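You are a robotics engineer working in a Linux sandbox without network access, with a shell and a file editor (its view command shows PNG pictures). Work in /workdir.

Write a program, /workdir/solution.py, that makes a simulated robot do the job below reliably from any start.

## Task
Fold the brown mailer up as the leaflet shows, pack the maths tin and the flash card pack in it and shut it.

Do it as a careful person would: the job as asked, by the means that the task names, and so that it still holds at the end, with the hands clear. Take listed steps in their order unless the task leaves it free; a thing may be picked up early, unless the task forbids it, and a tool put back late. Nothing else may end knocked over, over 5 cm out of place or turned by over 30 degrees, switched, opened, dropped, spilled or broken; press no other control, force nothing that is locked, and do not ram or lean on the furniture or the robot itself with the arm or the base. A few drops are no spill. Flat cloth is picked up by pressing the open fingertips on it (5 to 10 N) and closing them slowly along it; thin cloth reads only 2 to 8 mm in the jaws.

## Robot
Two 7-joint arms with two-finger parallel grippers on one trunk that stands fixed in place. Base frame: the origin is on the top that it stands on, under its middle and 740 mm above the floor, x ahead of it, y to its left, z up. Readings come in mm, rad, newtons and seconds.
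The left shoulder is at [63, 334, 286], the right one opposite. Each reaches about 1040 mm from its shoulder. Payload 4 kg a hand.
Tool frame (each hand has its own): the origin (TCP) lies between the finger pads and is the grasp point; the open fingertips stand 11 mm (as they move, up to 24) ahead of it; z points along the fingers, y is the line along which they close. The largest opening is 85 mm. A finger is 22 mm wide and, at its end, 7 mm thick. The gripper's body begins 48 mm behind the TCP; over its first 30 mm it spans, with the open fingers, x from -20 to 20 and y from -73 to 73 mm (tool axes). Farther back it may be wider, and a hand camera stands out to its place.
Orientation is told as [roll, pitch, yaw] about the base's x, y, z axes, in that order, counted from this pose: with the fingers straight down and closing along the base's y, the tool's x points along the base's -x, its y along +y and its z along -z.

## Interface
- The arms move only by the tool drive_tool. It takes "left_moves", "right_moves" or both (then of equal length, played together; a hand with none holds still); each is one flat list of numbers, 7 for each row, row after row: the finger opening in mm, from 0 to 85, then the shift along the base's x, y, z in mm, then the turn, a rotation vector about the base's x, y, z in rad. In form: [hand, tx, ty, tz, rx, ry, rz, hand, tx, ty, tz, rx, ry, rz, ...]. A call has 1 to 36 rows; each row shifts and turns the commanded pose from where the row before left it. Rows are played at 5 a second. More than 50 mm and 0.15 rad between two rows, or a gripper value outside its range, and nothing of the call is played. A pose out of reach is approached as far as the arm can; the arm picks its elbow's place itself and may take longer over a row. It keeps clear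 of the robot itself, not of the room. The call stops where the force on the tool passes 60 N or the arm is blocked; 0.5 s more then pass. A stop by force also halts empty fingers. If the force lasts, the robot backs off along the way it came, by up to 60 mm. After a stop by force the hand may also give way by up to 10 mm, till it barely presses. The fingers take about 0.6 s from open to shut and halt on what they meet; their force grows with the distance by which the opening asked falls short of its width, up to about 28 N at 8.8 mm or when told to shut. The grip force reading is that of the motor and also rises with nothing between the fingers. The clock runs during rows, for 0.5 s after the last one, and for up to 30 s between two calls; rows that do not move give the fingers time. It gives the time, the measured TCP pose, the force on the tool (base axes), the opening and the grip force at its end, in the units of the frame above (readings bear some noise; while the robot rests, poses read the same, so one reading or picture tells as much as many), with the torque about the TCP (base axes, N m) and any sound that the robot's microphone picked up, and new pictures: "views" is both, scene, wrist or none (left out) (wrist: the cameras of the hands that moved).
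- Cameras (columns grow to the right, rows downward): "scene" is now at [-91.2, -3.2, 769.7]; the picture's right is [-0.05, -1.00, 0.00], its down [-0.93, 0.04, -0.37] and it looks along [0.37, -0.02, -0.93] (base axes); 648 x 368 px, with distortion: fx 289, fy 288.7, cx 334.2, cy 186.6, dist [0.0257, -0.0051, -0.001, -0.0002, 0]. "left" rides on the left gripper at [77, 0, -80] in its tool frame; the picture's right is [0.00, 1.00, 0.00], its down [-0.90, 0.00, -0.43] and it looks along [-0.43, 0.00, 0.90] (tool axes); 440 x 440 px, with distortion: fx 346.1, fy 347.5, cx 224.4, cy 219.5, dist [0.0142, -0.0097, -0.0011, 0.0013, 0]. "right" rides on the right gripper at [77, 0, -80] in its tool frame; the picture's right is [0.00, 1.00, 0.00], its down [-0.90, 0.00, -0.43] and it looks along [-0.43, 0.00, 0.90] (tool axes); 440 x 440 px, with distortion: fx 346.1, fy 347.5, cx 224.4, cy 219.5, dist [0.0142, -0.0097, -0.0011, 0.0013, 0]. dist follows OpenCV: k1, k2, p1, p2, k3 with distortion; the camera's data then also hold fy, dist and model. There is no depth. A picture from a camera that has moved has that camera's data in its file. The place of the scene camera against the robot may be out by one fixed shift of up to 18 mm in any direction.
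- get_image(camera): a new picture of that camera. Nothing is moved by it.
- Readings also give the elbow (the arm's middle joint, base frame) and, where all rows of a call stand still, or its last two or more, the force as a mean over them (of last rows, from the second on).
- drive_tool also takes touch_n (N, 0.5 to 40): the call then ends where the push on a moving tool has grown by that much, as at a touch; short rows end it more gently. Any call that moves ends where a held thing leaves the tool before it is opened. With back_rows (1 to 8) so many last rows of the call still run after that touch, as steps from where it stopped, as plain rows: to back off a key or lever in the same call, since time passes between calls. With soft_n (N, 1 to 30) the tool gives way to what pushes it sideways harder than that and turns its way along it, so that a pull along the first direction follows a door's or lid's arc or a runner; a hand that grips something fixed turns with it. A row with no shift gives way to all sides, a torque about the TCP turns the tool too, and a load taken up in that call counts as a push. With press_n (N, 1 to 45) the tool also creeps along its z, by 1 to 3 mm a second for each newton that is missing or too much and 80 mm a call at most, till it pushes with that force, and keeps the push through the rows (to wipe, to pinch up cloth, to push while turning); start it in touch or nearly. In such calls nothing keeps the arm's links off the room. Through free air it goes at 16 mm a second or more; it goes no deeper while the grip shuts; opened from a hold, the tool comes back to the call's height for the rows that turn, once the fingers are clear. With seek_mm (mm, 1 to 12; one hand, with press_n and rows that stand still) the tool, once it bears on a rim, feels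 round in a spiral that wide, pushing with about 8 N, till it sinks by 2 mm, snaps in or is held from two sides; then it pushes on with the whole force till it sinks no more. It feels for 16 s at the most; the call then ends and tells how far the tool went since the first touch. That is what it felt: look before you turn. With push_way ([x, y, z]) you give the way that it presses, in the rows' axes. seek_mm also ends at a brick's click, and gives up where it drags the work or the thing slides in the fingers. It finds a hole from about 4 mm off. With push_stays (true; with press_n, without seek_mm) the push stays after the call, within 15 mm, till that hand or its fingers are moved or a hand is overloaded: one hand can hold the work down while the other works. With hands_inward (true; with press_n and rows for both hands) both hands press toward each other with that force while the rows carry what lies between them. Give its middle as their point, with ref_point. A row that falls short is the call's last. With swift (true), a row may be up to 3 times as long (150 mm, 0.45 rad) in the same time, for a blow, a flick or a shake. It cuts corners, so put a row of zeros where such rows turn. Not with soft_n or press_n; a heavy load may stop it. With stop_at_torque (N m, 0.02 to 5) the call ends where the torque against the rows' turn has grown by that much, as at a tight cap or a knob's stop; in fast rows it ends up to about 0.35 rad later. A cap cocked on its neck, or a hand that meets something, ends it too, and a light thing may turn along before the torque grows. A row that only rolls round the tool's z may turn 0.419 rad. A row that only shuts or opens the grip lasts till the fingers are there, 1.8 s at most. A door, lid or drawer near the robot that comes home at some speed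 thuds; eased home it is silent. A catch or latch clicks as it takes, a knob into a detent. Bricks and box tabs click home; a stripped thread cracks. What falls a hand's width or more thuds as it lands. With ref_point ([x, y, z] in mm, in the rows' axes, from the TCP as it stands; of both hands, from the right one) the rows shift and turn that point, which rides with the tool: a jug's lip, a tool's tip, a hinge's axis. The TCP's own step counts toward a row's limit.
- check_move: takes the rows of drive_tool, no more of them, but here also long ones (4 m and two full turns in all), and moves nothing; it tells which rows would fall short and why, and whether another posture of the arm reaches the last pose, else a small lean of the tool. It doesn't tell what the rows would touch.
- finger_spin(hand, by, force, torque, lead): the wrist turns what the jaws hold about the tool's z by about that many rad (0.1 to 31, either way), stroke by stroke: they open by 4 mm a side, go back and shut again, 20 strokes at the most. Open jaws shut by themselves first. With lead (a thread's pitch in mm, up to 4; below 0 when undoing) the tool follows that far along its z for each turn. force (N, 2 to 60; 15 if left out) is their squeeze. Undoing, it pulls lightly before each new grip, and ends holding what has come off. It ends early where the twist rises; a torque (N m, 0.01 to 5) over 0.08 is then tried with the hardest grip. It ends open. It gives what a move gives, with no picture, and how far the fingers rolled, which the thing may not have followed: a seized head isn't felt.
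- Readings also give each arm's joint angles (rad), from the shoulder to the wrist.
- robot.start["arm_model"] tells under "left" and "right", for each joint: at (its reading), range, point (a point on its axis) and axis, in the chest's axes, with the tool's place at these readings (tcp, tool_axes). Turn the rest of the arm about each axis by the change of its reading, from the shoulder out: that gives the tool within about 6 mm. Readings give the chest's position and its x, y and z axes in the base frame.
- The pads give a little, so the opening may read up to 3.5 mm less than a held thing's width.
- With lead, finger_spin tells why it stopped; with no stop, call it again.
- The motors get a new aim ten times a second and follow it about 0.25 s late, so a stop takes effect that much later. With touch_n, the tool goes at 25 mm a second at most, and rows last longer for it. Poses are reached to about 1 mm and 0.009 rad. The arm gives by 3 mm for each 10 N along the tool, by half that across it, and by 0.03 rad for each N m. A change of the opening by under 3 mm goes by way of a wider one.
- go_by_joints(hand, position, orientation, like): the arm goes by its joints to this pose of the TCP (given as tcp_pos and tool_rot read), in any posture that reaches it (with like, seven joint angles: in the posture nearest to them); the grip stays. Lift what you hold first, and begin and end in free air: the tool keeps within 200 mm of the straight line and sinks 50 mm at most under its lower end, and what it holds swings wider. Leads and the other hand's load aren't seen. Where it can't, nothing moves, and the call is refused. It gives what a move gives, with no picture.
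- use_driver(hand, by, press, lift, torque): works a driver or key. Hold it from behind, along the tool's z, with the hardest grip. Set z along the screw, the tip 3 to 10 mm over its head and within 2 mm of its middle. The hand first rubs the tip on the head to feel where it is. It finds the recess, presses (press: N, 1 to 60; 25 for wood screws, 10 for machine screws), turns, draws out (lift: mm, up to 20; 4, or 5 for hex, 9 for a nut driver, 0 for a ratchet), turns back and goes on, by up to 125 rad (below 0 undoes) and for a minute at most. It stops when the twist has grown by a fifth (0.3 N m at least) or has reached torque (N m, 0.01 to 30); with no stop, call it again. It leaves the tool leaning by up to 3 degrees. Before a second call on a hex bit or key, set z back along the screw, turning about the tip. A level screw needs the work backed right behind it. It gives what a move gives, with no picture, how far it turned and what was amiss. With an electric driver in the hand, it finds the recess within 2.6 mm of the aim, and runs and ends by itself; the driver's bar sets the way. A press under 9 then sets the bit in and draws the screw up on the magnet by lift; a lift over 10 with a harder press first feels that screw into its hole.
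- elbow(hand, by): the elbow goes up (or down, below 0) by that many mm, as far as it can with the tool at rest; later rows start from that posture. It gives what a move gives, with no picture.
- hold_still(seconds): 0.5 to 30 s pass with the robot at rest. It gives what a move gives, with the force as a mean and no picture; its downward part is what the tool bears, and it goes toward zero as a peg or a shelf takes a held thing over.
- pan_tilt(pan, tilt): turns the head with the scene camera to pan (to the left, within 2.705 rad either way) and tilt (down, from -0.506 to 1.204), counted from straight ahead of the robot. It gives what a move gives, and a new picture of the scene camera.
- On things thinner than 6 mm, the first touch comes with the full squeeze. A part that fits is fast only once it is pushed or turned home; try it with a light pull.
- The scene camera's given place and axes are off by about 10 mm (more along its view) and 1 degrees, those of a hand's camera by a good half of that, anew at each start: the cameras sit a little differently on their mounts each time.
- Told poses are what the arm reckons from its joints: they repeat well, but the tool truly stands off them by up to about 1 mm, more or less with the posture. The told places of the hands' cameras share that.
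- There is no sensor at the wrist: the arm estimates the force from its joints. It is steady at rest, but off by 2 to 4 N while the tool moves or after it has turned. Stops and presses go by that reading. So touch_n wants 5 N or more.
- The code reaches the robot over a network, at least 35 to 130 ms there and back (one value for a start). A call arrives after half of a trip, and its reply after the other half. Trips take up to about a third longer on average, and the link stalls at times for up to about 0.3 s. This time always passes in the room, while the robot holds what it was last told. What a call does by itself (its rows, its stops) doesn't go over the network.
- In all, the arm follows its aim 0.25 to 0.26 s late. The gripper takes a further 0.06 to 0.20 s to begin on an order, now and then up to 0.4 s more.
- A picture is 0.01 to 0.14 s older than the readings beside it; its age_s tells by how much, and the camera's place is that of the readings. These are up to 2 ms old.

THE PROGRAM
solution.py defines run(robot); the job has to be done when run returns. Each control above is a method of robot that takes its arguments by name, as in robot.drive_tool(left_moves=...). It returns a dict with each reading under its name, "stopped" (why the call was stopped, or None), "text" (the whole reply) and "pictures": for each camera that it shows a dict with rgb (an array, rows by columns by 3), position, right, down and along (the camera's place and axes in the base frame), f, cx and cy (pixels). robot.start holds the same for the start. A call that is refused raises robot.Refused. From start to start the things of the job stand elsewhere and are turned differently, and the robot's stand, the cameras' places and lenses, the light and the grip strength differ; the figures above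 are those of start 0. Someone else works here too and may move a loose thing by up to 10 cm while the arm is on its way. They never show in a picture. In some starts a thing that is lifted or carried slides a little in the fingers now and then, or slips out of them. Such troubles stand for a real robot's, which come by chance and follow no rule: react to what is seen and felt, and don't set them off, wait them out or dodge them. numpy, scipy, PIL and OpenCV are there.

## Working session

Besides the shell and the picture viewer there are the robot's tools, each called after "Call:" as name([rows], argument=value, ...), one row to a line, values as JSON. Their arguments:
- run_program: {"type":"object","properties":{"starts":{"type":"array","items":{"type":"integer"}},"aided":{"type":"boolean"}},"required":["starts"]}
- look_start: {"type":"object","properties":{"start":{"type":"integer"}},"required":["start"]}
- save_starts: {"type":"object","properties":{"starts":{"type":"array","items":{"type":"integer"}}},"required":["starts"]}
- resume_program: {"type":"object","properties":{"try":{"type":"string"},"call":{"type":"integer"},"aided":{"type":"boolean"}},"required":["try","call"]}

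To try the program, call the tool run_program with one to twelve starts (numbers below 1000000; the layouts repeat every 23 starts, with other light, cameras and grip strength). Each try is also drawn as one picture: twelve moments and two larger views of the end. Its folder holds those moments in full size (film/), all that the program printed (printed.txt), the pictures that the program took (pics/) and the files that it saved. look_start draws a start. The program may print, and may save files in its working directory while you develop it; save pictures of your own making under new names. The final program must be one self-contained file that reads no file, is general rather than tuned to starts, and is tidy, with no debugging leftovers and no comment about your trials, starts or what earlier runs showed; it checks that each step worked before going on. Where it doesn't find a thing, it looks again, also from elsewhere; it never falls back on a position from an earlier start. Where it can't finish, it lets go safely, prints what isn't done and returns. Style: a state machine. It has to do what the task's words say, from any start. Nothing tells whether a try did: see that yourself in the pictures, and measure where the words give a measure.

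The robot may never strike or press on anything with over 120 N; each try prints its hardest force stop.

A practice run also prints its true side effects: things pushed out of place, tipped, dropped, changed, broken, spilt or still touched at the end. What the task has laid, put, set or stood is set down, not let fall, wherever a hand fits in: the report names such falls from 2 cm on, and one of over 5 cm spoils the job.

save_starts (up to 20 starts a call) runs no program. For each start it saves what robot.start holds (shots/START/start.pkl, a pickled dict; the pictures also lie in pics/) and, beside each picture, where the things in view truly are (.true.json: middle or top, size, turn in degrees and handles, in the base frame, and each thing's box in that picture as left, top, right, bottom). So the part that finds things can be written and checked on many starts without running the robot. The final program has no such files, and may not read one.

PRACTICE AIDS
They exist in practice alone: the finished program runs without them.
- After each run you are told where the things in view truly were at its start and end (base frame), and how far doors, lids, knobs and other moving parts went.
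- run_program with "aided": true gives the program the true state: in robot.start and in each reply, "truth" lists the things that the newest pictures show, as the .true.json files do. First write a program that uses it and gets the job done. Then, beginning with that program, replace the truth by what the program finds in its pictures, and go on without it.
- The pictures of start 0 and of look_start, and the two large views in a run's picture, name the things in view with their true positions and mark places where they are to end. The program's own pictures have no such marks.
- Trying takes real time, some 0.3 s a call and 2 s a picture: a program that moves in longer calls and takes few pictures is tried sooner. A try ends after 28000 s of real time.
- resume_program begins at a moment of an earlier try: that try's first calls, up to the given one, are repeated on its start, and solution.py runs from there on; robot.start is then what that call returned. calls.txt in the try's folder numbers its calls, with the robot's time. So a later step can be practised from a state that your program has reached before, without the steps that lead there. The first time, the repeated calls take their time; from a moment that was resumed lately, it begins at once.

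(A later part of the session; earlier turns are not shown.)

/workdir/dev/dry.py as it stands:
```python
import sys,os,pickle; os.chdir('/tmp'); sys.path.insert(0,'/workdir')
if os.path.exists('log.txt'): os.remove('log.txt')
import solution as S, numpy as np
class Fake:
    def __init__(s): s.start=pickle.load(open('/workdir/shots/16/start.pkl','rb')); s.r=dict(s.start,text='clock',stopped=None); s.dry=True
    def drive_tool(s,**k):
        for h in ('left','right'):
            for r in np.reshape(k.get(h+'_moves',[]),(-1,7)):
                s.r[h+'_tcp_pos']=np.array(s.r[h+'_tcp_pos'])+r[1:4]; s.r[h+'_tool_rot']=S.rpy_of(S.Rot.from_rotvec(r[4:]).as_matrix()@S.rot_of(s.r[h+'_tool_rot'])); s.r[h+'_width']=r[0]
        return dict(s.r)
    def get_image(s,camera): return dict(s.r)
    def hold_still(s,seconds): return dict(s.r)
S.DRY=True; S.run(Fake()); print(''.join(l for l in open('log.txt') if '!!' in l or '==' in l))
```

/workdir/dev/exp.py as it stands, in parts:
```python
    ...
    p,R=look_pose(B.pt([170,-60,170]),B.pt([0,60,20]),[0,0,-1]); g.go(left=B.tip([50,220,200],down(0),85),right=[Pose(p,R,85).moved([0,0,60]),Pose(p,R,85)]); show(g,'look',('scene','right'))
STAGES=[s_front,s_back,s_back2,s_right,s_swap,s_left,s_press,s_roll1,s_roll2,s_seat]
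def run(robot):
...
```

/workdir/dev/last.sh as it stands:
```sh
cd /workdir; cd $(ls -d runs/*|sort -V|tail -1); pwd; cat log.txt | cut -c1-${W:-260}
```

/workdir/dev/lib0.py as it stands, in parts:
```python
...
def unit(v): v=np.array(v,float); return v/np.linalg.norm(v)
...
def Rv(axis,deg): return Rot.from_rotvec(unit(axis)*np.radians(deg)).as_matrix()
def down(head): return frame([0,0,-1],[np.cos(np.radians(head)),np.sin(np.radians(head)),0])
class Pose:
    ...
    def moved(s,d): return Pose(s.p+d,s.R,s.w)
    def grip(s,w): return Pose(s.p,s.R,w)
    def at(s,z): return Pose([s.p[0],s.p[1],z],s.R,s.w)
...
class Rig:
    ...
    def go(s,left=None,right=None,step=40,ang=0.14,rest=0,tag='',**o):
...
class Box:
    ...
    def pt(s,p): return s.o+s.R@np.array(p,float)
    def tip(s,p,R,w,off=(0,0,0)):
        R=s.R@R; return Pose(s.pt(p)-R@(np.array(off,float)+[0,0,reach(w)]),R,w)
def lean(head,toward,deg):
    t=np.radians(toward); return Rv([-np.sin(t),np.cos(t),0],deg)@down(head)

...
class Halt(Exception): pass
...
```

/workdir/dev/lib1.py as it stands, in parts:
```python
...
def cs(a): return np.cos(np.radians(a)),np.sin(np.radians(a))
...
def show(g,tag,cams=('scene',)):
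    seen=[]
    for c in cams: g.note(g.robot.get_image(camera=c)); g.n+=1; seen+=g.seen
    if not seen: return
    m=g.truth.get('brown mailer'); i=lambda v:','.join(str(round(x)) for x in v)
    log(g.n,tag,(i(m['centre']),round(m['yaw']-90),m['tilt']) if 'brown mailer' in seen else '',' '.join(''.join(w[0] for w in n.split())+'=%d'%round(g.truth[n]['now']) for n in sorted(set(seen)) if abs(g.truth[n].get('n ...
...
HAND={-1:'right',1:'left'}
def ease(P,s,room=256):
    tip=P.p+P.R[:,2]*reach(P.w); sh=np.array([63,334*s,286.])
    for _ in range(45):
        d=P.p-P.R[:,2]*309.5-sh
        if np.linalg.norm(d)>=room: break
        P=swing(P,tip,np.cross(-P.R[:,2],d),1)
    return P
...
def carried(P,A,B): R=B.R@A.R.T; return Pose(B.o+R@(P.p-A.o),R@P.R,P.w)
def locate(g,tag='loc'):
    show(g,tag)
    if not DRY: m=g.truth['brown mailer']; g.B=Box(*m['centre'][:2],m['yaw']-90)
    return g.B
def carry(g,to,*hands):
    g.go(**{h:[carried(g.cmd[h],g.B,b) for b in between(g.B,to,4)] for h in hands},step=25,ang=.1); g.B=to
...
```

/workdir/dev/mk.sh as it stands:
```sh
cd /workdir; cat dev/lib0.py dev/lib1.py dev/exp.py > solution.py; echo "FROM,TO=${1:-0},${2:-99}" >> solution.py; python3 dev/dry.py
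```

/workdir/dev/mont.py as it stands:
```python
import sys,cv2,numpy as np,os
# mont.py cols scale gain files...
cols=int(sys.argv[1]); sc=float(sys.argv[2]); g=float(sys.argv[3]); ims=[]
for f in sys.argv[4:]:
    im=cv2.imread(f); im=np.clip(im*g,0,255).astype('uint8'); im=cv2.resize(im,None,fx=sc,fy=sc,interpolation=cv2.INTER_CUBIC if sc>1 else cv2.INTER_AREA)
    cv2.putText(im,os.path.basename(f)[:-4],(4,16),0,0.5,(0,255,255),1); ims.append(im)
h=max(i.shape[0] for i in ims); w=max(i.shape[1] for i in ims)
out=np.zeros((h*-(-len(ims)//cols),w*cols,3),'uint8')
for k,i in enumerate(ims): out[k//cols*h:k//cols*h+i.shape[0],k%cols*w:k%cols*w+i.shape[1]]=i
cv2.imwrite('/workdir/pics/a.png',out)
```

View /workdir/pics/a.png

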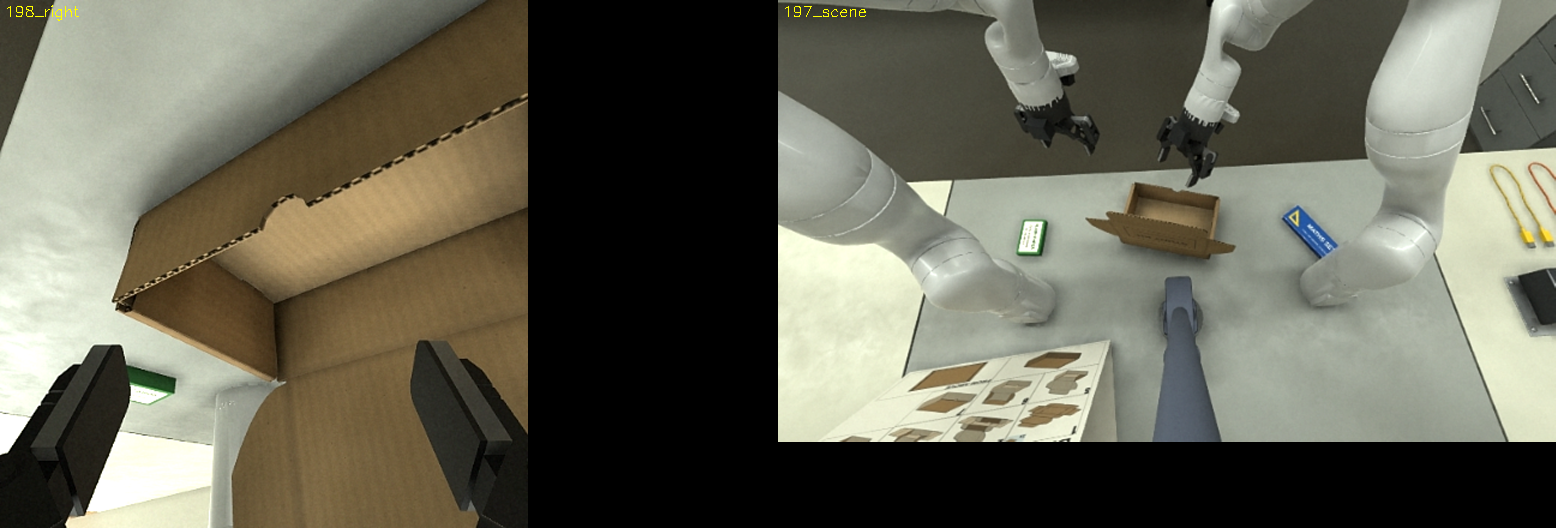

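```bash
cd /workdir; python3 - <<'E'
s=open('dev/lib1.py').read()
s+='''
def lid_frame(B,back=85,fold=0):
    F=Box(0,0,0); F.o=B.pt([-66.5-62.5*cs(back)[0],0,1.5+62.5*cs(back)[1]]); F.R=B.R@Rv(Y,back-90+fold); return F
def wing(g,s):
    h,o=HAND[s],HAND[-s]; F=lid_frame(locate(g)); go=lambda way,**k:g.go(**{h:way},**k)
    H=lambda d,w:F.tip([0,-s*5,d],down(90*s),w)
    g.go(**{h:Pose([400,s*260,260],down(45*s),48),o:[g.cmd[o].grip(50).at(max(320,g.cmd[o].p[2])),H(215,50),H(140,50)]+[H(140,0)]*4}); show(g,'tuck held')
    carry(g,Box(240,0,-35*s),o); F=lid_frame(locate(g))
    T=lambda n,x,w,d=72:ease(F.tip([n,s*(96.7+x),d],lean(90*s,90*s,45),w,(0,s*w/2,0)),s)
    go([T(20,100,48,110),T(-25,90,48,90),T(-25,33,48)]); show(g,'behind')
    for k in ((10,31,48),(28,19,48),(38,0,48),(36,-15,42),(28,-25,33),(16,-28,21)):
        go(T(*k),step=6); show(g,k)
    go(T(1.5,-28,0),step=6,rest=30); show(g,'squeezed',('scene',h))
    return [T(20,-26,26),T(36,-15,44),T(38,20,48),T(38,80,48,110)]
def vee(B,fold,t,w,gam,back=88,v=0):
    F=lid_frame(Box(0,0,0),back,fold); C=F.pt([0,v,129]); ed=F.R@Z; et=Rv(Y,t)@ed; ey=Rv(Y,gam)@X
    C=C+2*unit(ed-et)
    a,b=np.linalg.lstsq(np.array([ed,et]).T,w*ey,rcond=None)[0]
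    return B.tip(C+(b*et-a*ed)/2,lean(90,0,gam),w)
'''
open('dev/lib1.py','w').write(s)
s=open('dev/exp.py').read()
s=s.replace("STAGES=[","""def s_pack(g):
    B=locate(g)
    I=Box(187,-333,33); G=lambda F,z,w,L:F.tip([0,0,z],lean(180,0,L),w); D=Box(*B.pt([3,0,0])[:2],B.yaw-90)
    g.go(right=[Pose([400,-150,250],down(140),75),G(I,120,75,30),G(I,8,75,30)]); c=g.cmd['right'].moved([0,0,4]).grip(40); g.go(right=[c]*4); show(g,'tin')
    K=carried(c,I,D); g.go(right=[c.moved([30,30,120]),K.moved([60,0,130]),K.moved([0,0,100])]); show(g,'over')
    g.go(right=[K.moved([0,0,4])]+[K.moved([0,0,4]).grip(66)]*3+[K.moved([0,0,120]).grip(66),Pose([400,-250,250],down(30),60)],step=20); show(g,'tin in')
    I=Box(217,353,-4); D=Box(*B.pt([3,0,0])[:2],B.yaw-90); G=lambda F,z,w,L:F.tip([0,0,z],lean(0,0,L),w)
    g.go(left=[G(I,120,75,19),G(I,7,75,19)]); c=g.cmd['left'].moved([0,0,4]).grip(44); g.go(left=[c]*4); show(g,'pack')
    K=carried(c,I,D); g.go(left=[c.moved([30,-30,120]),K.moved([60,0,130]),K.moved([0,0,100])])
    g.go(left=[K.moved([0,0,21])]+[K.moved([0,0,21]).grip(68)]*3+[K.moved([0,0,120]).grip(68),Pose([400,250,250],down(-30),60)],step=20); show(g,'pack in')
def s_wing1(g):
    g.go(right=wing(g,-1),step=15); show(g,'wing free'); L=g.cmd['left'].grip(50); g.go(left=[L,L,L.moved([0,0,80]),Pose([400,260,320],down(0),48)])
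def s_wing2(g): wing(g,1)
def s_tuck(g):
    B=locate(g); F=lid_frame(B); T=lambda n,d,w=44:F.tip([n,5,d],down(90),w,(0,w/2,0))
    R=g.cmd['right'].grip(44); g.go(right=[R,R,R.moved([0,0,65]),T(-22,205),T(-22,165)],step=25)
    for k in ((10,163),(28,150),(38,130),(38,118,41)):
        g.go(right=T(*k),step=6); show(g,k)
    s=1; W=lambda n,x,w,d=72:ease(F.tip([n,s*(96.7+x),d],lean(90*s,90*s,45),w,(0,s*w/2,0)),s)
    g.go(left=[W(20,-26,26),W(36,-15,44),W(38,20,48),W(38,80,48,110)],step=15); show(g,'left free',('scene','left'))
def s_shut(g):
    B=locate(g)
    for fold,gam in ((0,0),(15,0),(30,0),(45,3),(55,10),(65,20),(72,27)):
        g.go(right=vee(B,fold,106,40,gam),step=8,ang=.06); show(g,fold,('scene','left'))
        if g.F('right')[2]>20: raise Halt()
    P=lambda fold:B.tip(lid_frame(Box(0,0,0),88,fold).pt([-2,0,98]),lean(90,0,5),50,(0,-28,0))
    for fold in (74,82,88,92):
        g.go(right=P(fold),step=5,ang=.06); show(g,fold,('scene','left'))
    g.go(right=g.cmd['right'].moved([0,0,100]),rest=10); show(g,'end',('scene','left','right'))
STAGES=[""").replace("s_seat]","s_seat,s_pack,s_wing1,s_wing2,s_tuck,s_shut]")
open('dev/exp.py','w').write(s)
E
sh dev/mk.sh 10|tail -12
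```

```text
== 5 s_left ends at call 88
== 6 s_press ends at call 109
== 7 s_roll1 ends at call 126
== 8 s_roll2 ends at call 151
== 9 s_seat ends at call 169
   !! wrist near shoulder right 226
== 10 s_pack ends at call 183
== 11 s_wing1 ends at call 208
== 12 s_wing2 ends at call 230
== 13 s_tuck ends at call 243
== 14 s_shut ends at call 281
```

```bash
cd /workdir; python3 - <<'E'
s=open('dev/exp.py').read()
a=s.index("def s_pack(g)"); b=s.index("def s_wing1")
s=s[:a]+"""def shift(g,h,I,D,L,dz=0):
    G=lambda F,z,w:F.tip([0,0,z+11*cs(L)[1]],lean(0,0,L),w); go=lambda way,**k:g.go(**{h:way},**k)
    c=G(I,3,54); go([G(I,130,75),c.grip(75)]+[c.grip(40)]*4); show(g,'got'); c=c.grip(40)
    K=carried(c,I,D).moved([0,0,dz]); go([c.moved([10,0,110]),K.moved([10,0,100]),K]+[K.grip(66)]*3+[K.moved([0,0,120]).grip(66)],step=25); show(g,'put')
def s_pack(g):
    B=locate(g); C=B.pt([3,0,0])[:2]
    g.go(right=Pose([400,-150,250],down(0),75))
    shift(g,'right',Box(187,-333,33),Box(290,-205,0),38); shift(g,'right',Box(290,-205,0),Box(*C,B.yaw+90),0,4); g.go(right=Pose([400,-250,250],down(30),60))
    shift(g,'left',Box(217,353,-4),Box(*C,B.yaw-90),19,21); g.go(left=Pose([400,250,250],down(-30),60))
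"""+s[b:]
open('dev/exp.py','w').write(s)
E
sh dev/mk.sh 10|tail -7
```

```text
== 9 s_seat ends at call 169
== 10 s_pack ends at call 185
== 11 s_wing1 ends at call 210
== 12 s_wing2 ends at call 232
== 13 s_tuck ends at call 245
== 14 s_shut ends at call 283
```

Call:
resume_program(try="036_start16", call=170, aided=true)

```text
start 16: the program ran to its end; ended at 385 s after 115 calls; force stops 0; side effects: none; picture: runs/037_start16/film.png
truly, at the start (base frame, mm): brown mailer middle [171.0, 14.0, 2.0], turned 100.0 degrees; maths tin middle [202.0, -367.0, 9.0], turned -158.0 degrees; brown mailer inside top [167.0, 13.0, 3.0], turned 100.0 degrees; flash card pack middle [217.0, 353.0, 9.0], turned 176.0 degrees; brown mailer left front ear middle [290.0, -103.0, 2.0], turned to -0.0 degrees (shut 90.0, open 0.0); brown mailer left inner wall middle [207.0, -192.0, 2.0], turned to 0.0 degrees (shut 90.0, open 0.0); brown mailer left wall top middle [201.0, -159.0, 2.0], turned to 0.0 degrees (shut 90.0, open 0.0); brown mailer front wall middle [268.0, 30.0, 2.0], turned to 0.0 degrees (shut 90.0, open 0.0); brown mailer left outer wall middle [195.0, -124.0, 2.0], turned to 0.0 degrees (shut 90.0, open 0.0); brown mailer right front ear middle [244.0, 163.0, 2.0], turned to -0.0 degrees (shut 90.0, open 0.0); brown mailer right outer wall middle [147.0, 152.0, 2.0], turned to 0.0 degrees (shut 90.0, open 0.0); brown mailer right wall top middle [141.0, 186.0, 2.0], turned to 0.0 degrees (shut 90.0, open 0.0); brown mailer left back ear middle [99.0, -136.0, 2.0], turned to 0.0 degrees (shut 90.0, open 0.0); brown mailer right inner wall middle [136.0, 220.0, 2.0], turned to 0.0 degrees (shut 90.0, open 0.0)
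truly, at the end (base frame, mm): brown mailer middle [242.0, -6.0, 2.0], turned 55.0 degrees; flash card pack middle [246.0, -9.0, 29.0], turned 55.0 degrees; brown mailer tuck flap middle [294.0, -42.0, 150.0], turned to 28.8 degrees (shut 90.0, open 0.0); brown mailer lid middle [229.0, 3.0, 105.0], turned to 52.1 degrees (shut 90.0, open 0.0); brown mailer right lid wing middle [294.0, 69.0, 88.0], turned to 103.1 degrees (shut 90.0, open 0.0); brown mailer front wall middle [300.0, -46.0, 33.0], turned to 84.1 degrees (shut 90.0, open 0.0); brown mailer right wall top middle [302.0, 80.0, 65.0], turned to 81.2 degrees (shut 90.0, open 0.0); brown mailer left wall top middle [183.0, -93.0, 65.0], turned to 81.1 degrees (shut 90.0, open 0.0); brown mailer right front ear middle [335.0, 57.0, 35.0], turned to 89.7 degrees (shut 90.0, open 0.0); brown mailer right inner wall middle [300.0, 77.0, 35.0], turned to 98.1 degrees (shut 90.0, open 0.0); brown mailer back wall middle [187.0, 32.0, 33.0], turned to 89.4 degrees (shut 90.0, open 0.0); brown mailer right outer wall middle [304.0, 83.0, 33.0], turned to 89.6 degrees (shut 90.0, open 0.0); brown mailer left outer wall middle [181.0, -96.0, 33.0], turned to 89.6 degrees (shut 90.0, open 0.0)
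truly, parts that move: brown mailer left front ear turns from 90 (shut) to 0 (open) degrees: -0 at the start, -0 to 90.3 on the way, 89.6 at the end; brown mailer left inner wall turns from 90 (shut) to 0 (open) degrees: 0 at the start, 0 to 103.5 on the way, 98.2 at the end; brown mailer left wall top turns from 90 (shut) to 0 (open) degrees: 0 at the start, 0 to 81.1 on the way, 81.1 at the end; brown mailer front wall turns from 90 (shut) to 0 (open) degrees: 0 at the start, 0 to 84.2 on the way, 84.1 at the end; brown mailer left outer wall turns from 90 (shut) to 0 (open) degrees: 0 at the start, 0 to 90.4 on the way, 89.6 at the end; brown mailer right front ear turns from 90 (shut) to 0 (open) degrees: -0 at the start, -0 to 89.8 on the way, 89.7 at the end; brown mailer right outer wall turns from 90 (shut) to 0 (open) degrees: 0 at the start, 0 to 89.8 on the way, 89.6 at the end; brown mailer right wall top turns from 90 (shut) to 0 (open) degrees: 0 at the start, 0 to 81.3 on the way, 81.2 at the end
```

```bash
. /workdir/dev/last.sh | sed -E 's/ [lr](be|fe|iw|ow|wt)=[0-9]+//g'
```

```text
/workdir/runs/037_start16
1 loc ('230,10,2', -15, 0) bw=84 fw=84 | l e 0,0,0 F 4,-2,-1 w 84.8 r e 0,0,0 F 5,1,4 w 84.8
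4 got ('230,10,2', -15, 0) fw=84 | l e 0,0,0 F 4,-2,-1 w 84.8 r e -1,0,1 F 6,1,8 w 54.0
6 put ('230,10,2', -15, 0) fw=84 | l e 0,0,0 F 3,-2,-1 w 84.8 r e -1,0,1 F 5,0,5 w 65.9
8 got ('230,10,2', -15, 0) bw=84 fw=84 | l e 0,0,1 F 3,-2,0 w 84.8 r e -1,1,1 F 4,0,4 w 54.0
10 put ('230,10,2', -15, 0) bw=84 fw=84 | l e 0,0,1 F 3,-2,0 w 84.8 r e 0,-1,1 F 6,0,0 w 66.4
13 got ('230,10,2', -15, 0) bw=84 fw=84 | l e 0,0,0 F 3,-3,0 w 55.9 r e 0,0,0 F 5,2,2 w 60.5
15 put ('229,10,2', -14, 0) bw=84 fw=84 | l e -1,0,1 F 4,-2,0 w 65.9 r e 0,0,0 F 6,2,2 w 60.5
== 10 s_pack ends at call 16
17 loc ('229,10,2', -14, 0) fw=84 | l e -1,0,0 F 4,-2,0 w 60.8 r e 0,0,0 F 4,0,2 w 60.5
19 tuck held ('228,10,2', -14, 0) bw=84 fw=84 | l e -1,-1,0 F 2,-1,-1 w 2.7 r e 0,0,1 F 4,1,2 w 48.3
21 loc ('237,-1,2', 35, 0) bw=84 fw=84 | l e -1,-1,-1 F 3,-3,0 w 2.7 r e 0,0,1 F 3,2,2 w 48.3
23 behind ('237,-1,2', 35, 0) bw=84 fw=84 | l e -1,-1,-1 F 3,-2,0 w 2.7 r e -1,0,1 F 4,0,3 w 48.3
25 (10, 31, 48) ('244,7,2', 37, 0) bw=84 fw=84 | l e 1,0,-1 F 6,0,0 w 3.2 r e -1,1,0 F 0,0,4 w 48.3
27 (28, 19, 48) ('243,8,2', 37, 0) bw=84 fw=84 | l e 0,1,-1 F 5,2,-1 w 3.2 r e 1,-1,1 F 3,-2,4 w 49.1
29 (38, 0, 48) ('243,9,3', 36, 0) bw=84 fw=84 | l e -1,1,-1 F 4,3,-1 w 3.2 r e 2,-1,0 F 6,-3,2 w 49.7
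31 (36, -15, 42) ('241,8,3', 36, 1) bw=84 fw=84 | l e -2,1,-1 F 3,2,-1 w 3.2 r e 3,0,1 F 8,-2,7 w 44.0
33 (28, -25, 33) ('239,4,2', 35, 0) bw=84 fw=84 | l e -2,-1,-1 F 3,1,-1 w 3.2 r e 1,0,1 F 6,0,6 w 33.5
35 (16, -28, 21) ('235,-3,2', 35, 0) bw=84 fw=84 | l e -1,-2,0 F 3,-3,-1 w 3.2 r e 1,1,1 F 8,2,5 w 20.8
38 squeezed ('237,-2,2', 35, 0) bw=84 fw=84 llw=172 | l e -1,-2,0 F 2,-4,0 w 2.7 r e 0,0,1 F 7,3,6 w 8.1
40 wing free ('237,-1,2', 35, 0) bw=84 llw=101 | l e -1,-1,0 F 4,-2,-1 w 2.7 r e 0,0,1 F 4,2,4 w 48.3
== 11 s_wing1 ends at call 41
42 loc ('237,-1,2', 35, 0) bw=84 fw=84 llw=101 | l e -2,-1,0 F 4,-2,1 w 48.1 r e 0,0,0 F 4,1,4 w 48.3
44 tuck held ('237,-1,2', 35, 0) bw=84 llw=101 | l e -1,-1,0 F 4,-2,0 w 48.1 r e 0,1,0 F 2,2,2 w 2.7
46 loc ('239,1,2', -35, 0) bw=84 llw=101 | l e -1,-1,0 F 4,-2,0 w 48.1 r e 0,1,0 F 5,1,0 w 2.7
48 behind ('239,1,2', -35, 0) bw=84 llw=101 | l e -2,-2,0 F 1,-3,-1 w 48.1 r e 0,1,1 F 5,1,3 w 2.7
50 (10, 31, 48) ('244,-7,2', -37, 0) bw=84 llw=101 rlw=21 | l e -2,-1,0 F -2,0,-2 w 48.1 r e 1,0,0 F 8,-2,2 w 3.2
52 (28, 19, 48) ('244,-8,2', -37, 0) bw=84 llw=101 rlw=50 | l e -1,-1,0 F 0,2,-3 w 48.9 r e 0,-1,0 F 7,-3,3 w 3.2
54 (38, 0, 48) ('244,-9,2', -36, 0) bw=84 fw=84 llw=101 rlw=95 | l e 0,0,0 F 2,2,-2 w 49.7 r e -1,-1,0 F 5,-3,2 w 3.2
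56 (36, -15, 42) ('242,-7,2', -36, 0) bw=84 fw=84 llw=101 rlw=128 | l e 0,0,0 F 5,0,0 w 43.5 r e -1,0,0 F 3,-1,1 w 3.2
58 (28, -25, 33) ('241,-3,2', -36, 0) bw=84 fw=84 llw=101 rlw=142 | l e -1,-1,0 F 4,-2,-1 w 33.5 r e -1,1,1 F 1,1,2 w 3.2
60 (16, -28, 21) ('238,2,2', -35, 0) bw=84 fw=84 llw=101 rlw=157 | l e -1,-1,0 F 3,-4,-1 w 20.8 r e -1,1,1 F 4,4,2 w 2.7
63 squeezed ('239,1,2', -35, 0) bw=84 fw=84 llw=101 rlw=172 | l e 0,-2,0 F 4,-5,0 w 8.1 r e -1,2,0 F 3,4,3 w 2.7
== 12 s_wing2 ends at call 63
64 loc ('239,1,2', -35, 0) bw=84 fw=84 llw=101 rlw=172 | l e 0,-2,0 F 4,-5,0 w 8.1 r e -1,2,0 F 3,4,3 w 2.7
67 (10, 163) ('238,2,2', -35, 0) bw=84 fw=84 llw=101 rlw=172 tf=14 | l e 1,-2,0 F 5,-5,0 w 8.1 r e -2,2,1 F 3,3,0 w 44.3
69 (28, 150) ('238,1,2', -35, 0) bw=84 fw=84 llw=101 rlw=172 tf=31 | l e 1,-2,0 F 6,-5,0 w 8.1 r e -1,2,3 F 0,3,8 w 45.9
71 (38, 130) ('238,1,2', -36, 0) bw=84 fw=84 llw=101 rlw=172 tf=50 | l e 1,-2,0 F 4,-4,-1 w 8.1 r e -1,2,4 F 6,2,8 w 48.1
73 (38, 118, 41) ('238,1,2', -36, 0) bw=84 fw=84 llw=101 rlw=172 tf=59 | l e 1,-2,0 F 5,-5,-1 w 8.1 r e -1,3,4 F 3,3,7 w 44.3
76 left free ('238,1,2', -36, 0) bw=84 llw=101 l=3 rlw=103 tf=58 | l e -1,-1,0 F 2,-4,-1 w 48.3 r e 1,2,4 F 4,0,8 w 44.8
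== 13 s_tuck ends at call 76
77 loc ('238,1,2', -36, 0) bw=84 llw=101 l=3 rlw=103 tf=58 | l e -1,-1,0 F 2,-4,-1 w 48.3 r e 1,2,4 F 4,0,8 w 44.8
80 0 ('236,-1,2', -35, 0) bw=84 llw=101 l=9 rlw=103 tf=55 | l e -1,-2,0 F 2,-4,-1 w 48.3 r e 1,3,4 F 6,5,8 w 44.3
83 15 ('236,-1,2', -35, 0) bw=84 fw=84 llw=101 l=23 rlw=103 tf=51 | l e -1,-2,0 F 2,-4,-1 w 48.3 r e 1,2,5 F 10,3,9 w 44.0
84  t=369.2 r p [237.3   2.8 181.7] err [0.9 0.6 4.9] 0.3d F [3.9 2.1 4.5] w 41.6 q [ 1.   0.3 -0.2  1.9  0.1  0.9 -0.2] stopped in row 4 (right hand): the held thing left the tool; the commanded pose is now the measured one
87 30 ('243,-7,2', -35, 0) bw=87 fw=84 llw=101 l=46 rlw=103 tf=30 | l e -1,-2,0 F 2,-4,-1 w 48.3 r e 0,1,0 F 4,3,5 w 40.5
90 45 ('244,-7,2', -35, 0) bw=89 fw=84 llw=101 l=58 rlw=103 tf=30 | l e -1,-2,0 F 2,-4,-1 w 48.3 r e 0,1,-1 F 3,2,3 w 40.0
93 55 ('244,-7,2', -35, 0) bw=89 fw=84 llw=101 l=67 rlw=103 tf=30 | l e -1,-2,0 F 2,-4,-1 w 48.3 r e 0,1,0 F 4,2,4 w 40.0
96 65 ('244,-7,2', -35, 0) bw=89 fw=84 llw=101 l=78 rlw=103 tf=30 | l e -1,-2,0 F 2,-4,-1 w 48.3 r e 0,1,-1 F 3,1,4 w 40.0
99 72 ('244,-7,2', -35, 0) bw=89 fw=84 llw=101 l=85 rlw=103 tf=30 | l e -1,-2,0 F 1,-4,0 w 48.3 r e 1,1,0 F 4,1,4 w 40.0
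102 74 ('243,-7,2', -35, 0) bw=89 fw=84 llw=101 l=78 rlw=103 tf=30 | l e -1,-2,0 F 2,-4,0 w 48.3 r e 0,0,0 F 6,2,3 w 50.0
105 82 ('243,-6,2', -35, 0) bw=89 fw=84 llw=101 l=83 rlw=103 tf=30 | l e -1,-2,0 F 1,-4,0 w 48.3 r e 0,0,-1 F 5,2,3 w 50.0
108 88 ('243,-6,2', -35, 0) bw=89 fw=84 llw=101 l=87 rlw=103 tf=30 | l e -1,-2,0 F 1,-4,0 w 48.3 r e 0,1,0 F 7,2,6 w 50.0
111 92 ('243,-6,2', -35, 0) bw=89 fw=84 llw=101 l=88 rlw=103 tf=29 | l e -1,-2,0 F 1,-4,0 w 48.3 r e 0,1,5 F 3,0,15 w 51.3
115 end ('242,-6,2', -35, 0) bw=89 fw=84 llw=101 l=52 rlw=103 tf=29 | l e -1,-2,0 F 2,-4,0 w 48.3 r e 0,0,-1 F 4,2,2 w 50.0
== 14 s_shut ends at call 115
```

```bash
cd /workdir/runs/037_start16/pics; ls *left.png | tr '\n' ' '; python3 /workdir/dev/mont.py 3 1.0 1.7 $(ls *left.png | sed -n '2,6p') $(ls *right.png | tail -1)
```

```text
263_left.png 276_left.png 280_left.png 283_left.png 287_left.png 290_left.png 293_left.png 296_left.png 299_left.png 302_left.png 305_left.png 308_left.png 311_left.png 314_left.png 
```

View /workdir/pics/a.png

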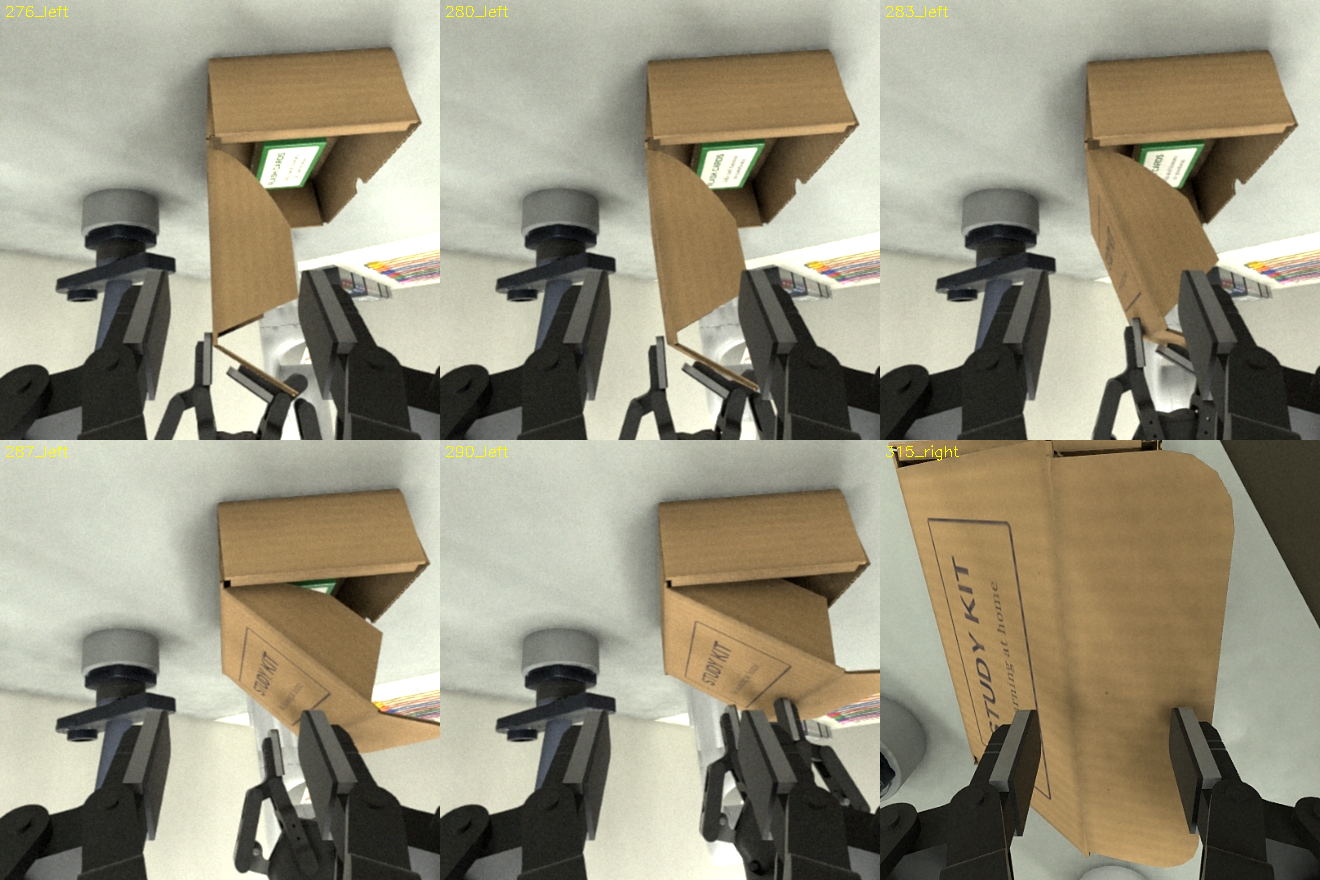

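```bash
cd /workdir; python3 - <<'E'
s=open('dev/exp.py').read()
a=s.index("def s_tuck(g)"); b=s.index("    s=1; W=")
s=s[:a]+"""def s_tuck(g):
    B=locate(g); F=lid_frame(B); T=lambda n,d,w=0:F.tip([n,5,d],lean(90,180,8),w,(0,w/2,0))
    R=g.cmd['right'].grip(30); g.go(right=[R,R,R.moved([0,0,65]),T(-22,205),T(-22,205),T(-18,172)],step=25)
    g.go(right=[T(10,170),T(28,158),T(39,140),T(41,126)],step=8); show(g,'creased')
    g.go(right=[T(39,145),T(30,180),T(30,180,44),T(30,180,44),T(30,180,44)],step=12); show(g,'off')
    g.go(right=[T(36,152,44),T(40,135,43),T(39,122,41)],step=6); show(g,'V')
"""+s[b:]
s=s.replace("((0,0),(15,0),(30,0),(45,3)","((0,-10),(15,-6),(30,0),(45,3)").replace("vee(B,fold,106,40,gam)","vee(B,fold,103,40,gam)")
open('dev/exp.py','w').write(s)
E
sh dev/mk.sh 13|tail -3
```

```text
== 13 s_tuck ends at call 243
== 14 s_shut ends at call 281
```

Call:
resume_program(try="037_start16", call=233, aided=true)

```text
start 16: the program ran to its end; ended at 377 s after 35 calls; force stops 0; side effects: kit box lid is still touched; kit box flap is still touched; picture: runs/038_start16/film.png
truly, at the start (base frame, mm): brown mailer middle [171.0, 14.0, 2.0], turned 100.0 degrees; maths tin middle [202.0, -367.0, 9.0], turned -158.0 degrees; brown mailer inside top [167.0, 13.0, 3.0], turned 100.0 degrees; flash card pack middle [217.0, 353.0, 9.0], turned 176.0 degrees; brown mailer left front ear middle [290.0, -103.0, 2.0], turned to -0.0 degrees (shut 90.0, open 0.0); brown mailer left inner wall middle [207.0, -192.0, 2.0], turned to 0.0 degrees (shut 90.0, open 0.0); brown mailer left wall top middle [201.0, -159.0, 2.0], turned to 0.0 degrees (shut 90.0, open 0.0); brown mailer front wall middle [268.0, 30.0, 2.0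], turned to 0.0 degrees (shut 90.0, open 0.0); brown mailer left outer wall middle [195.0, -124.0, 2.0], turned to 0.0 degrees (shut 90.0, open 0.0); brown mailer right front ear middle [244.0, 163.0, 2.0], turned to -0.0 degrees (shut 90.0, open 0.0); brown mailer right outer wall middle [147.0, 152.0, 2.0], turned to 0.0 degrees (shut 90.0, open 0.0); brown mailer right wall top middle [141.0, 186.0, 2.0], turned to 0.0 degrees (shut 90.0, open 0.0); brown mailer left back ear middle [99.0, -136.0, 2.0], turned to 0.0 degrees (shut 90.0, open 0.0); brown mailer right inner wall middle [136.0, 220.0, 2.0], turned to 0.0 degrees (shut 90.0, open 0.0)
truly, at the end (base frame, mm): brown mailer middle [227.0, 3.0, 2.0], turned 54.0 degrees; brown mailer tuck flap middle [278.0, -34.0, 90.0], turned to 85.4 degrees (shut 90.0, open 0.0); brown mailer lid middle [219.0, 9.0, 90.0], turned to 70.2 degrees (shut 90.0, open 0.0); brown mailer front wall middle [283.0, -38.0, 33.0], turned to 84.1 degrees (shut 90.0, open 0.0); brown mailer right lid wing middle [281.0, 77.0, 69.0], turned to 103.2 degrees (shut 90.0, open 0.0); brown mailer right wall top middle [289.0, 88.0, 65.0], turned to 81.2 degrees (shut 90.0, open 0.0); brown mailer right front ear middle [321.0, 64.0, 35.0], turned to 89.6 degrees (shut 90.0, open 0.0); brown mailer left wall top middle [165.0, -83.0, 65.0], turned to 81.1 degrees (shut 90.0, open 0.0); brown mailer right inner wall middle [286.0, 85.0, 35.0], turned to 98.0 degrees (shut 90.0, open 0.0); brown mailer right outer wall middle [291.0, 91.0, 33.0], turned to 89.6 degrees (shut 90.0, open 0.0); brown mailer back wall middle [172.0, 43.0, 33.0], turned to 86.9 degrees (shut 90.0, open 0.0); brown mailer left outer wall middle [163.0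, -85.0, 33.0], turned to 89.6 degrees (shut 90.0, open 0.0); brown mailer right back ear middle [258.0, 110.0, 33.0], turned to 89.6 degrees (shut 90.0, open 0.0)
truly, parts that move: brown mailer left front ear turns from 90 (shut) to 0 (open) degrees: -0 at the start, -0 to -0 on the way, -0 at the end; brown mailer left inner wall turns from 90 (shut) to 0 (open) degrees: 0 at the start, 0 to 98.2 on the way, 98.1 at the end; brown mailer left wall top turns from 90 (shut) to 0 (open) degrees: 0 at the start, 0 to 81.1 on the way, 81.1 at the end; brown mailer front wall turns from 90 (shut) to 0 (open) degrees: 0 at the start, 0 to 84.2 on the way, 84.1 at the end; brown mailer left outer wall turns from 90 (shut) to 0 (open) degrees: 0 at the start, 0 to 89.6 on the way, 89.6 at the end; brown mailer right front ear turns from 90 (shut) to 0 (open) degrees: -0 at the start, -0 to 89.6 on the way, 89.6 at the end; brown mailer right outer wall turns from 90 (shut) to 0 (open) degrees: 0 at the start, 0 to 89.6 on the way, 89.6 at the end; brown mailer right wall top turns from 90 (shut) to 0 (open) degrees: 0 at the start, 0 to 81.3 on the way, 81.2 at the end
```

```bash
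. /workdir/dev/last.sh | sed -E 's/ [lr](be|fe|iw|ow|wt)=[0-9]+//g'
```

```text
/workdir/runs/038_start16
1 loc ('239,1,2', -35, 0) bw=84 fw=84 llw=101 rlw=172 | l e 0,0,0 F 4,-5,0 w 8.1 r e 0,0,0 F 3,4,3 w 2.7
4 creased ('238,2,2', -36, 0) bw=84 fw=84 llw=101 rlw=172 tf=95 | l e 1,0,0 F 5,-4,0 w 8.1 r e 0,0,2 F 2,3,7 w 0.0
6 off ('236,1,2', -36, 0) bw=84 fw=84 llw=101 rlw=172 tf=47 | l e -1,0,0 F 3,-3,-1 w 8.1 r e 0,-1,0 F 6,0,3 w 44.3
7  t=363.2 r p [184.6  44.8 211. ] err [-1.   0.3  5.1] 0.3d F [4.2 1.7 2.2] w 41.3 q [ 1.3  0.4 -0.2  1.7  0.3  1.1 -0.6] stopped in row 11 (right hand): the held thing left the tool; the commanded pose is now the measured one
9 V ('236,1,2', -36, 0) bw=84 fw=84 llw=101 rlw=172 tf=98 | l e 0,-1,0 F 2,-4,0 w 8.1 r e -1,0,3 F 3,0,6 w 40.8
12 left free ('236,1,2', -36, 0) bw=84 llw=101 rlw=104 tf=98 | l e 0,-1,0 F 2,-3,-2 w 48.1 r e 0,0,2 F 4,1,5 w 40.8
== 13 s_tuck ends at call 12
13 loc ('236,1,2', -36, 0) bw=84 llw=101 rlw=104 tf=98 | l e 0,-1,0 F 2,-3,-2 w 48.1 r e 0,0,2 F 4,1,5 w 40.8
16 0 ('234,-1,2', -36, 0) bw=84 llw=101 l=6 rlw=103 tf=99 | l e 0,-1,0 F 2,-3,-1 w 48.1 r e 0,1,2 F 7,3,3 w 40.8
19 15 ('234,-1,2', -36, 0) bw=86 fw=84 llw=101 l=17 rlw=103 tf=98 | l e 0,0,0 F 2,-3,-1 w 48.1 r e 0,1,3 F 3,4,6 w 41.6
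20  t=370.5 r p [215.5  15.8 196.5] err [-19.6  14.1  18. ] 5.5d F [4.8 1.4 6. ] w 43.5 q [ 1.1  0.3 -0.2  1.9  0.2  1.  -0.4] stopped in row 2 (right hand): the held thing left the tool; the commanded pose is now the measured one
23 30 ('234,-2,2', -36, 0) bw=87 fw=84 l=31 rlw=103 tf=100 | l e 0,0,0 F 2,-3,-1 w 48.1 r e 0,0,1 F 4,2,7 w 41.3
26 45 ('233,-1,2', -36, 0) bw=87 fw=84 llw=101 l=46 rlw=103 tf=97 | l e 0,0,0 F 2,-3,-2 w 48.1 r e 1,0,1 F 7,0,8 w 41.3
29 55 ('231,0,2', -36, 0) bw=87 fw=84 l=57 rlw=103 tf=93 | l e 0,-1,0 F 1,-3,-1 w 48.1 r e 1,0,0 F 5,0,6 w 41.3
32 65 ('228,2,2', -36, 0) bw=87 fw=84 l=68 rlw=103 tf=87 | l e 0,0,0 F 2,-3,-1 w 48.1 r e 0,0,0 F 6,2,5 w 40.8
35 72 ('227,3,2', -36, 0) bw=87 fw=84 l=70 rlw=103 tf=85 | l e 0,0,0 F 1,-3,-1 w 48.1 r e -1,1,7 F 3,0,21 w 44.0
```

```bash
cd /workdir; python3 - <<'E'
s=open('dev/exp.py').read()
a=s.index("def s_shut(g)"); b=s.index("STAGES=")
s=s[:a]+"""def s_shut(g):
    B=locate(g); K=lambda u,z:B.tip([u,5,z],lean(180,180,3),70)
    g.go(right=[vee(B,f,103,w,gam) for f,gam,w in ((0,-12,42),(15,-2,42),(30,10,43),(45,22,44))],step=8,ang=.06); show(g,45)
    g.go(left=[B.tip([-95,160,170],lean(130,90,20),70),K(-100,120),K(-100,40)]); g.go(left=K(-82,40),step=6); show(g,'stop')
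    for fold,gam in ((54,28),(62,33),(68,36),(74,38)):
        g.go(right=vee(B,fold,103,46,gam),step=6,ang=.06); show(g,fold)
        if g.F('right')[2]>20: raise Halt()
    P=lambda fold,gam:B.tip(lid_frame(Box(0,0,0),88,fold).pt([-2,0,102]),lean(90,0,gam),46,(0,-25,0))
    for fold,gam in ((77,10),(84,-8),(91,-8)):
        g.go(right=P(fold,gam),step=5,ang=.06); show(g,fold)
    g.go(right=g.cmd['right'].moved([0,0,100]),left=[K(-100,60),K(-100,160)],rest=10); show(g,'end',('scene','right'))
    for i in range(3): g.robot.hold_still(seconds=30); show(g,'later')
"""+s[b:]
open('dev/exp.py','w').write(s)
E
sh dev/mk.sh 14|tail -5
```

```text
== 11 s_wing1 ends at call 210
== 12 s_wing2 ends at call 232
== 13 s_tuck ends at call 243
== 14 s_shut ends at call 269
```

Call:
resume_program(try="038_start16", call=245, aided=true)

```text
start 16: the program ran to its end; ended at 483 s after 29 calls; force stops 0; side effects: none; picture: runs/039_start16/film.png
truly, at the start (base frame, mm): brown mailer middle [171.0, 14.0, 2.0], turned 100.0 degrees; maths tin middle [202.0, -367.0, 9.0], turned -158.0 degrees; brown mailer inside top [167.0, 13.0, 3.0], turned 100.0 degrees; flash card pack middle [217.0, 353.0, 9.0], turned 176.0 degrees; brown mailer left front ear middle [290.0, -103.0, 2.0], turned to -0.0 degrees (shut 90.0, open 0.0); brown mailer left inner wall middle [207.0, -192.0, 2.0], turned to 0.0 degrees (shut 90.0, open 0.0); brown mailer left wall top middle [201.0, -159.0, 2.0], turned to 0.0 degrees (shut 90.0, open 0.0); brown mailer front wall middle [268.0, 30.0, 2.0], turned to 0.0 degrees (shut 90.0, open 0.0); brown mailer left outer wall middle [195.0, -124.0, 2.0], turned to 0.0 degrees (shut 90.0, open 0.0); brown mailer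 right front ear middle [244.0, 163.0, 2.0], turned to -0.0 degrees (shut 90.0, open 0.0); brown mailer right outer wall middle [147.0, 152.0, 2.0], turned to 0.0 degrees (shut 90.0, open 0.0); brown mailer right wall top middle [141.0, 186.0, 2.0], turned to 0.0 degrees (shut 90.0, open 0.0); brown mailer left back ear middle [99.0, -136.0, 2.0], turned to 0.0 degrees (shut 90.0, open 0.0); brown mailer right inner wall middle [136.0, 220.0, 2.0], turned to 0.0 degrees (shut 90.0, open 0.0)
truly, at the end (base frame, mm): brown mailer middle [237.0, -4.0, 2.0], turned 54.0 degrees; maths tin middle [241.0, -6.0, 12.0], turned -126.0 degrees; flash card pack middle [240.0, -6.0, 29.0], turned 54.0 degrees; brown mailer lid middle [233.0, -1.0, 65.0], turned to 93.1 degrees (shut 90.0, open 0.0); brown mailer back wall middle [182.0, 36.0, 33.0], turned to 86.8 degrees (shut 90.0, open 0.0); brown mailer tuck flap middle [287.0, -41.0, 37.0], turned to 85.5 degrees (shut 90.0, open 0.0); brown mailer front wall middle [294.0, -45.0, 33.0], turned to 84.1 degrees (shut 90.0, open 0.0); brown mailer right wall top middle [299.0, 81.0, 65.0], turned to 81.2 degrees (shut 90.0, open 0.0); brown mailer left wall top middle [175.0, -89.0, 65.0], turned to 81.1 degrees (shut 90.0, open 0.0); brown mailer right lid wing middle [288.0, 72.0, 42.0], turned to 103.1 degrees (shut 90.0, open 0.0); brown mailer right back ear middle [268.0, 103.0, 33.0], turned to 89.6 degrees (shut 90.0, open 0.0); brown mailer left lid wing middle [180.0, -77.0, 41.0], turned to 101.1 degrees (shut 90.0, open 0.0); brown mailer right front ear middle [331.0, 57.0, 35.0], turned to 89.6 degrees (shut 90.0, open 0.0); brown mailer left front ear middle [208.0, -113.0, 35.0], turned to 89.6 degrees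 (shut 90.0, open 0.0); brown mailer right inner wall middle [297.0, 78.0, 35.0], turned to 98.1 degrees (shut 90.0, open 0.0); brown mailer left back ear middle [144.0, -67.0, 33.0], turned to 89.6 degrees (shut 90.0, open 0.0)
truly, parts that move: brown mailer left front ear turns from 90 (shut) to 0 (open) degrees: -0 at the start, -0 to 89.6 on the way, 89.6 at the end; brown mailer left inner wall turns from 90 (shut) to 0 (open) degrees: 0 at the start, 0 to 98.1 on the way, 98.1 at the end; brown mailer left wall top turns from 90 (shut) to 0 (open) degrees: 0 at the start, 0 to 81.1 on the way, 81.1 at the end; brown mailer front wall turns from 90 (shut) to 0 (open) degrees: 0 at the start, 0 to 84.1 on the way, 84.1 at the end; brown mailer left outer wall turns from 90 (shut) to 0 (open) degrees: 0 at the start, 0 to 0 on the way, 0 at the end; brown mailer right front ear turns from 90 (shut) to 0 (open) degrees: -0 at the start, -0 to 89.6 on the way, 89.6 at the end; brown mailer right outer wall turns from 90 (shut) to 0 (open) degrees: 0 at the start, 0 to 89.6 on the way, 89.6 at the end; brown mailer right wall top turns from 90 (shut) to 0 (open) degrees: 0 at the start, 0 to 81.2 on the way, 81.2 at the end
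```

```bash
. /workdir/dev/last.sh | sed -E 's/ [lr](be|fe|iw|ow|wt)=[0-9]+//g'
```

```text
/workdir/runs/039_start16
1 loc ('236,1,2', -36, 0) bw=84 llw=101 rlw=104 tf=98 | l e 0,0,0 F 2,-3,-1 w 48.1 r e 0,0,0 F 4,0,5 w 40.8
3 45 ('233,-1,2', -36, 0) bw=87 fw=84 llw=101 l=47 rlw=103 tf=101 | l e 0,0,0 F 2,-3,-1 w 48.1 r e 0,1,-1 F 7,5,3 w 44.3
6 stop ('233,-1,2', -36, 0) bw=87 fw=84 llw=101 l=48 rlw=103 tf=101 | l e -1,0,0 F -2,0,0 w 70.5 r e 0,1,-1 F 5,2,4 w 44.3
8 54 ('233,-1,2', -36, 0) bw=87 fw=84 llw=101 l=57 rlw=103 tf=100 | l e -1,0,0 F -2,1,0 w 70.5 r e 1,0,-1 F 5,0,7 w 45.6
10 62 ('233,-1,2', -36, 0) bw=87 fw=84 llw=101 l=64 rlw=103 tf=99 | l e -1,0,0 F -2,1,0 w 70.5 r e 1,0,0 F 6,0,7 w 46.7
12 68 ('233,-1,2', -36, 0) bw=87 fw=84 llw=101 l=70 rlw=103 tf=97 | l e -1,0,0 F -2,1,0 w 70.5 r e 2,0,-1 F 8,1,6 w 46.7
14 74 ('233,0,2', -36, 0) bw=87 fw=84 llw=101 l=76 rlw=103 tf=96 | l e -1,1,0 F -2,2,0 w 70.5 r e 2,0,-1 F 7,0,5 w 46.4
16 77 ('237,-4,2', -36, 0) bw=87 fw=84 llw=101 l=78 rlw=103 tf=92 | l e 0,0,0 F 0,-1,0 w 70.5 r e 0,0,-1 F 3,2,3 w 45.6
18 84 ('237,-4,2', -36, 0) bw=87 fw=84 llw=101 l=85 rlw=103 tf=90 | l e 0,0,0 F 0,-1,0 w 70.5 r e 1,1,-1 F 4,1,3 w 45.6
20 91 ('237,-4,2', -36, 0) bw=87 fw=84 llw=101 l=93 rlw=103 tf=86 | l e 0,0,0 F 0,-1,0 w 70.5 r e 0,0,-1 F 7,2,4 w 45.6
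23 end ('237,-4,2', -36, 0) bw=87 fw=84 llw=101 l=93 rlw=103 tf=86 | l e -1,0,0 F 1,0,-2 w 70.5 r e 1,0,-2 F 5,1,4 w 45.6
24 later ('237,-4,2', -36, 0) bw=87 fw=84 llw=101 l=93 rlw=103 tf=86 | l e -1,0,0 F 1,0,-2 w 70.5 r e 1,0,-2 F 5,1,4 w 45.6
25 later ('237,-4,2', -36, 0) bw=87 fw=84 llw=101 l=93 rlw=103 tf=86 | l e -1,0,0 F 1,0,-2 w 70.5 r e 1,0,-2 F 5,1,4 w 45.6
26 later ('237,-4,2', -36, 0) bw=87 fw=84 llw=101 l=93 rlw=103 tf=86 | l e -1,0,0 F 1,0,-2 w 70.5 r e 1,0,-2 F 5,1,4 w 45.6
== 14 s_shut ends at call 26
```

```bash
cd /workdir; mkdir -p dev/proto; cp dev/lib0.py dev/lib1.py dev/exp.py dev/proto/; cd runs/039_start16/pics; python3 /workdir/dev/mont.py 2 1.0 1.7 $(ls *right.png | tail -1) $(ls *scene.png | tail -1)
```

```text
(no output)
```

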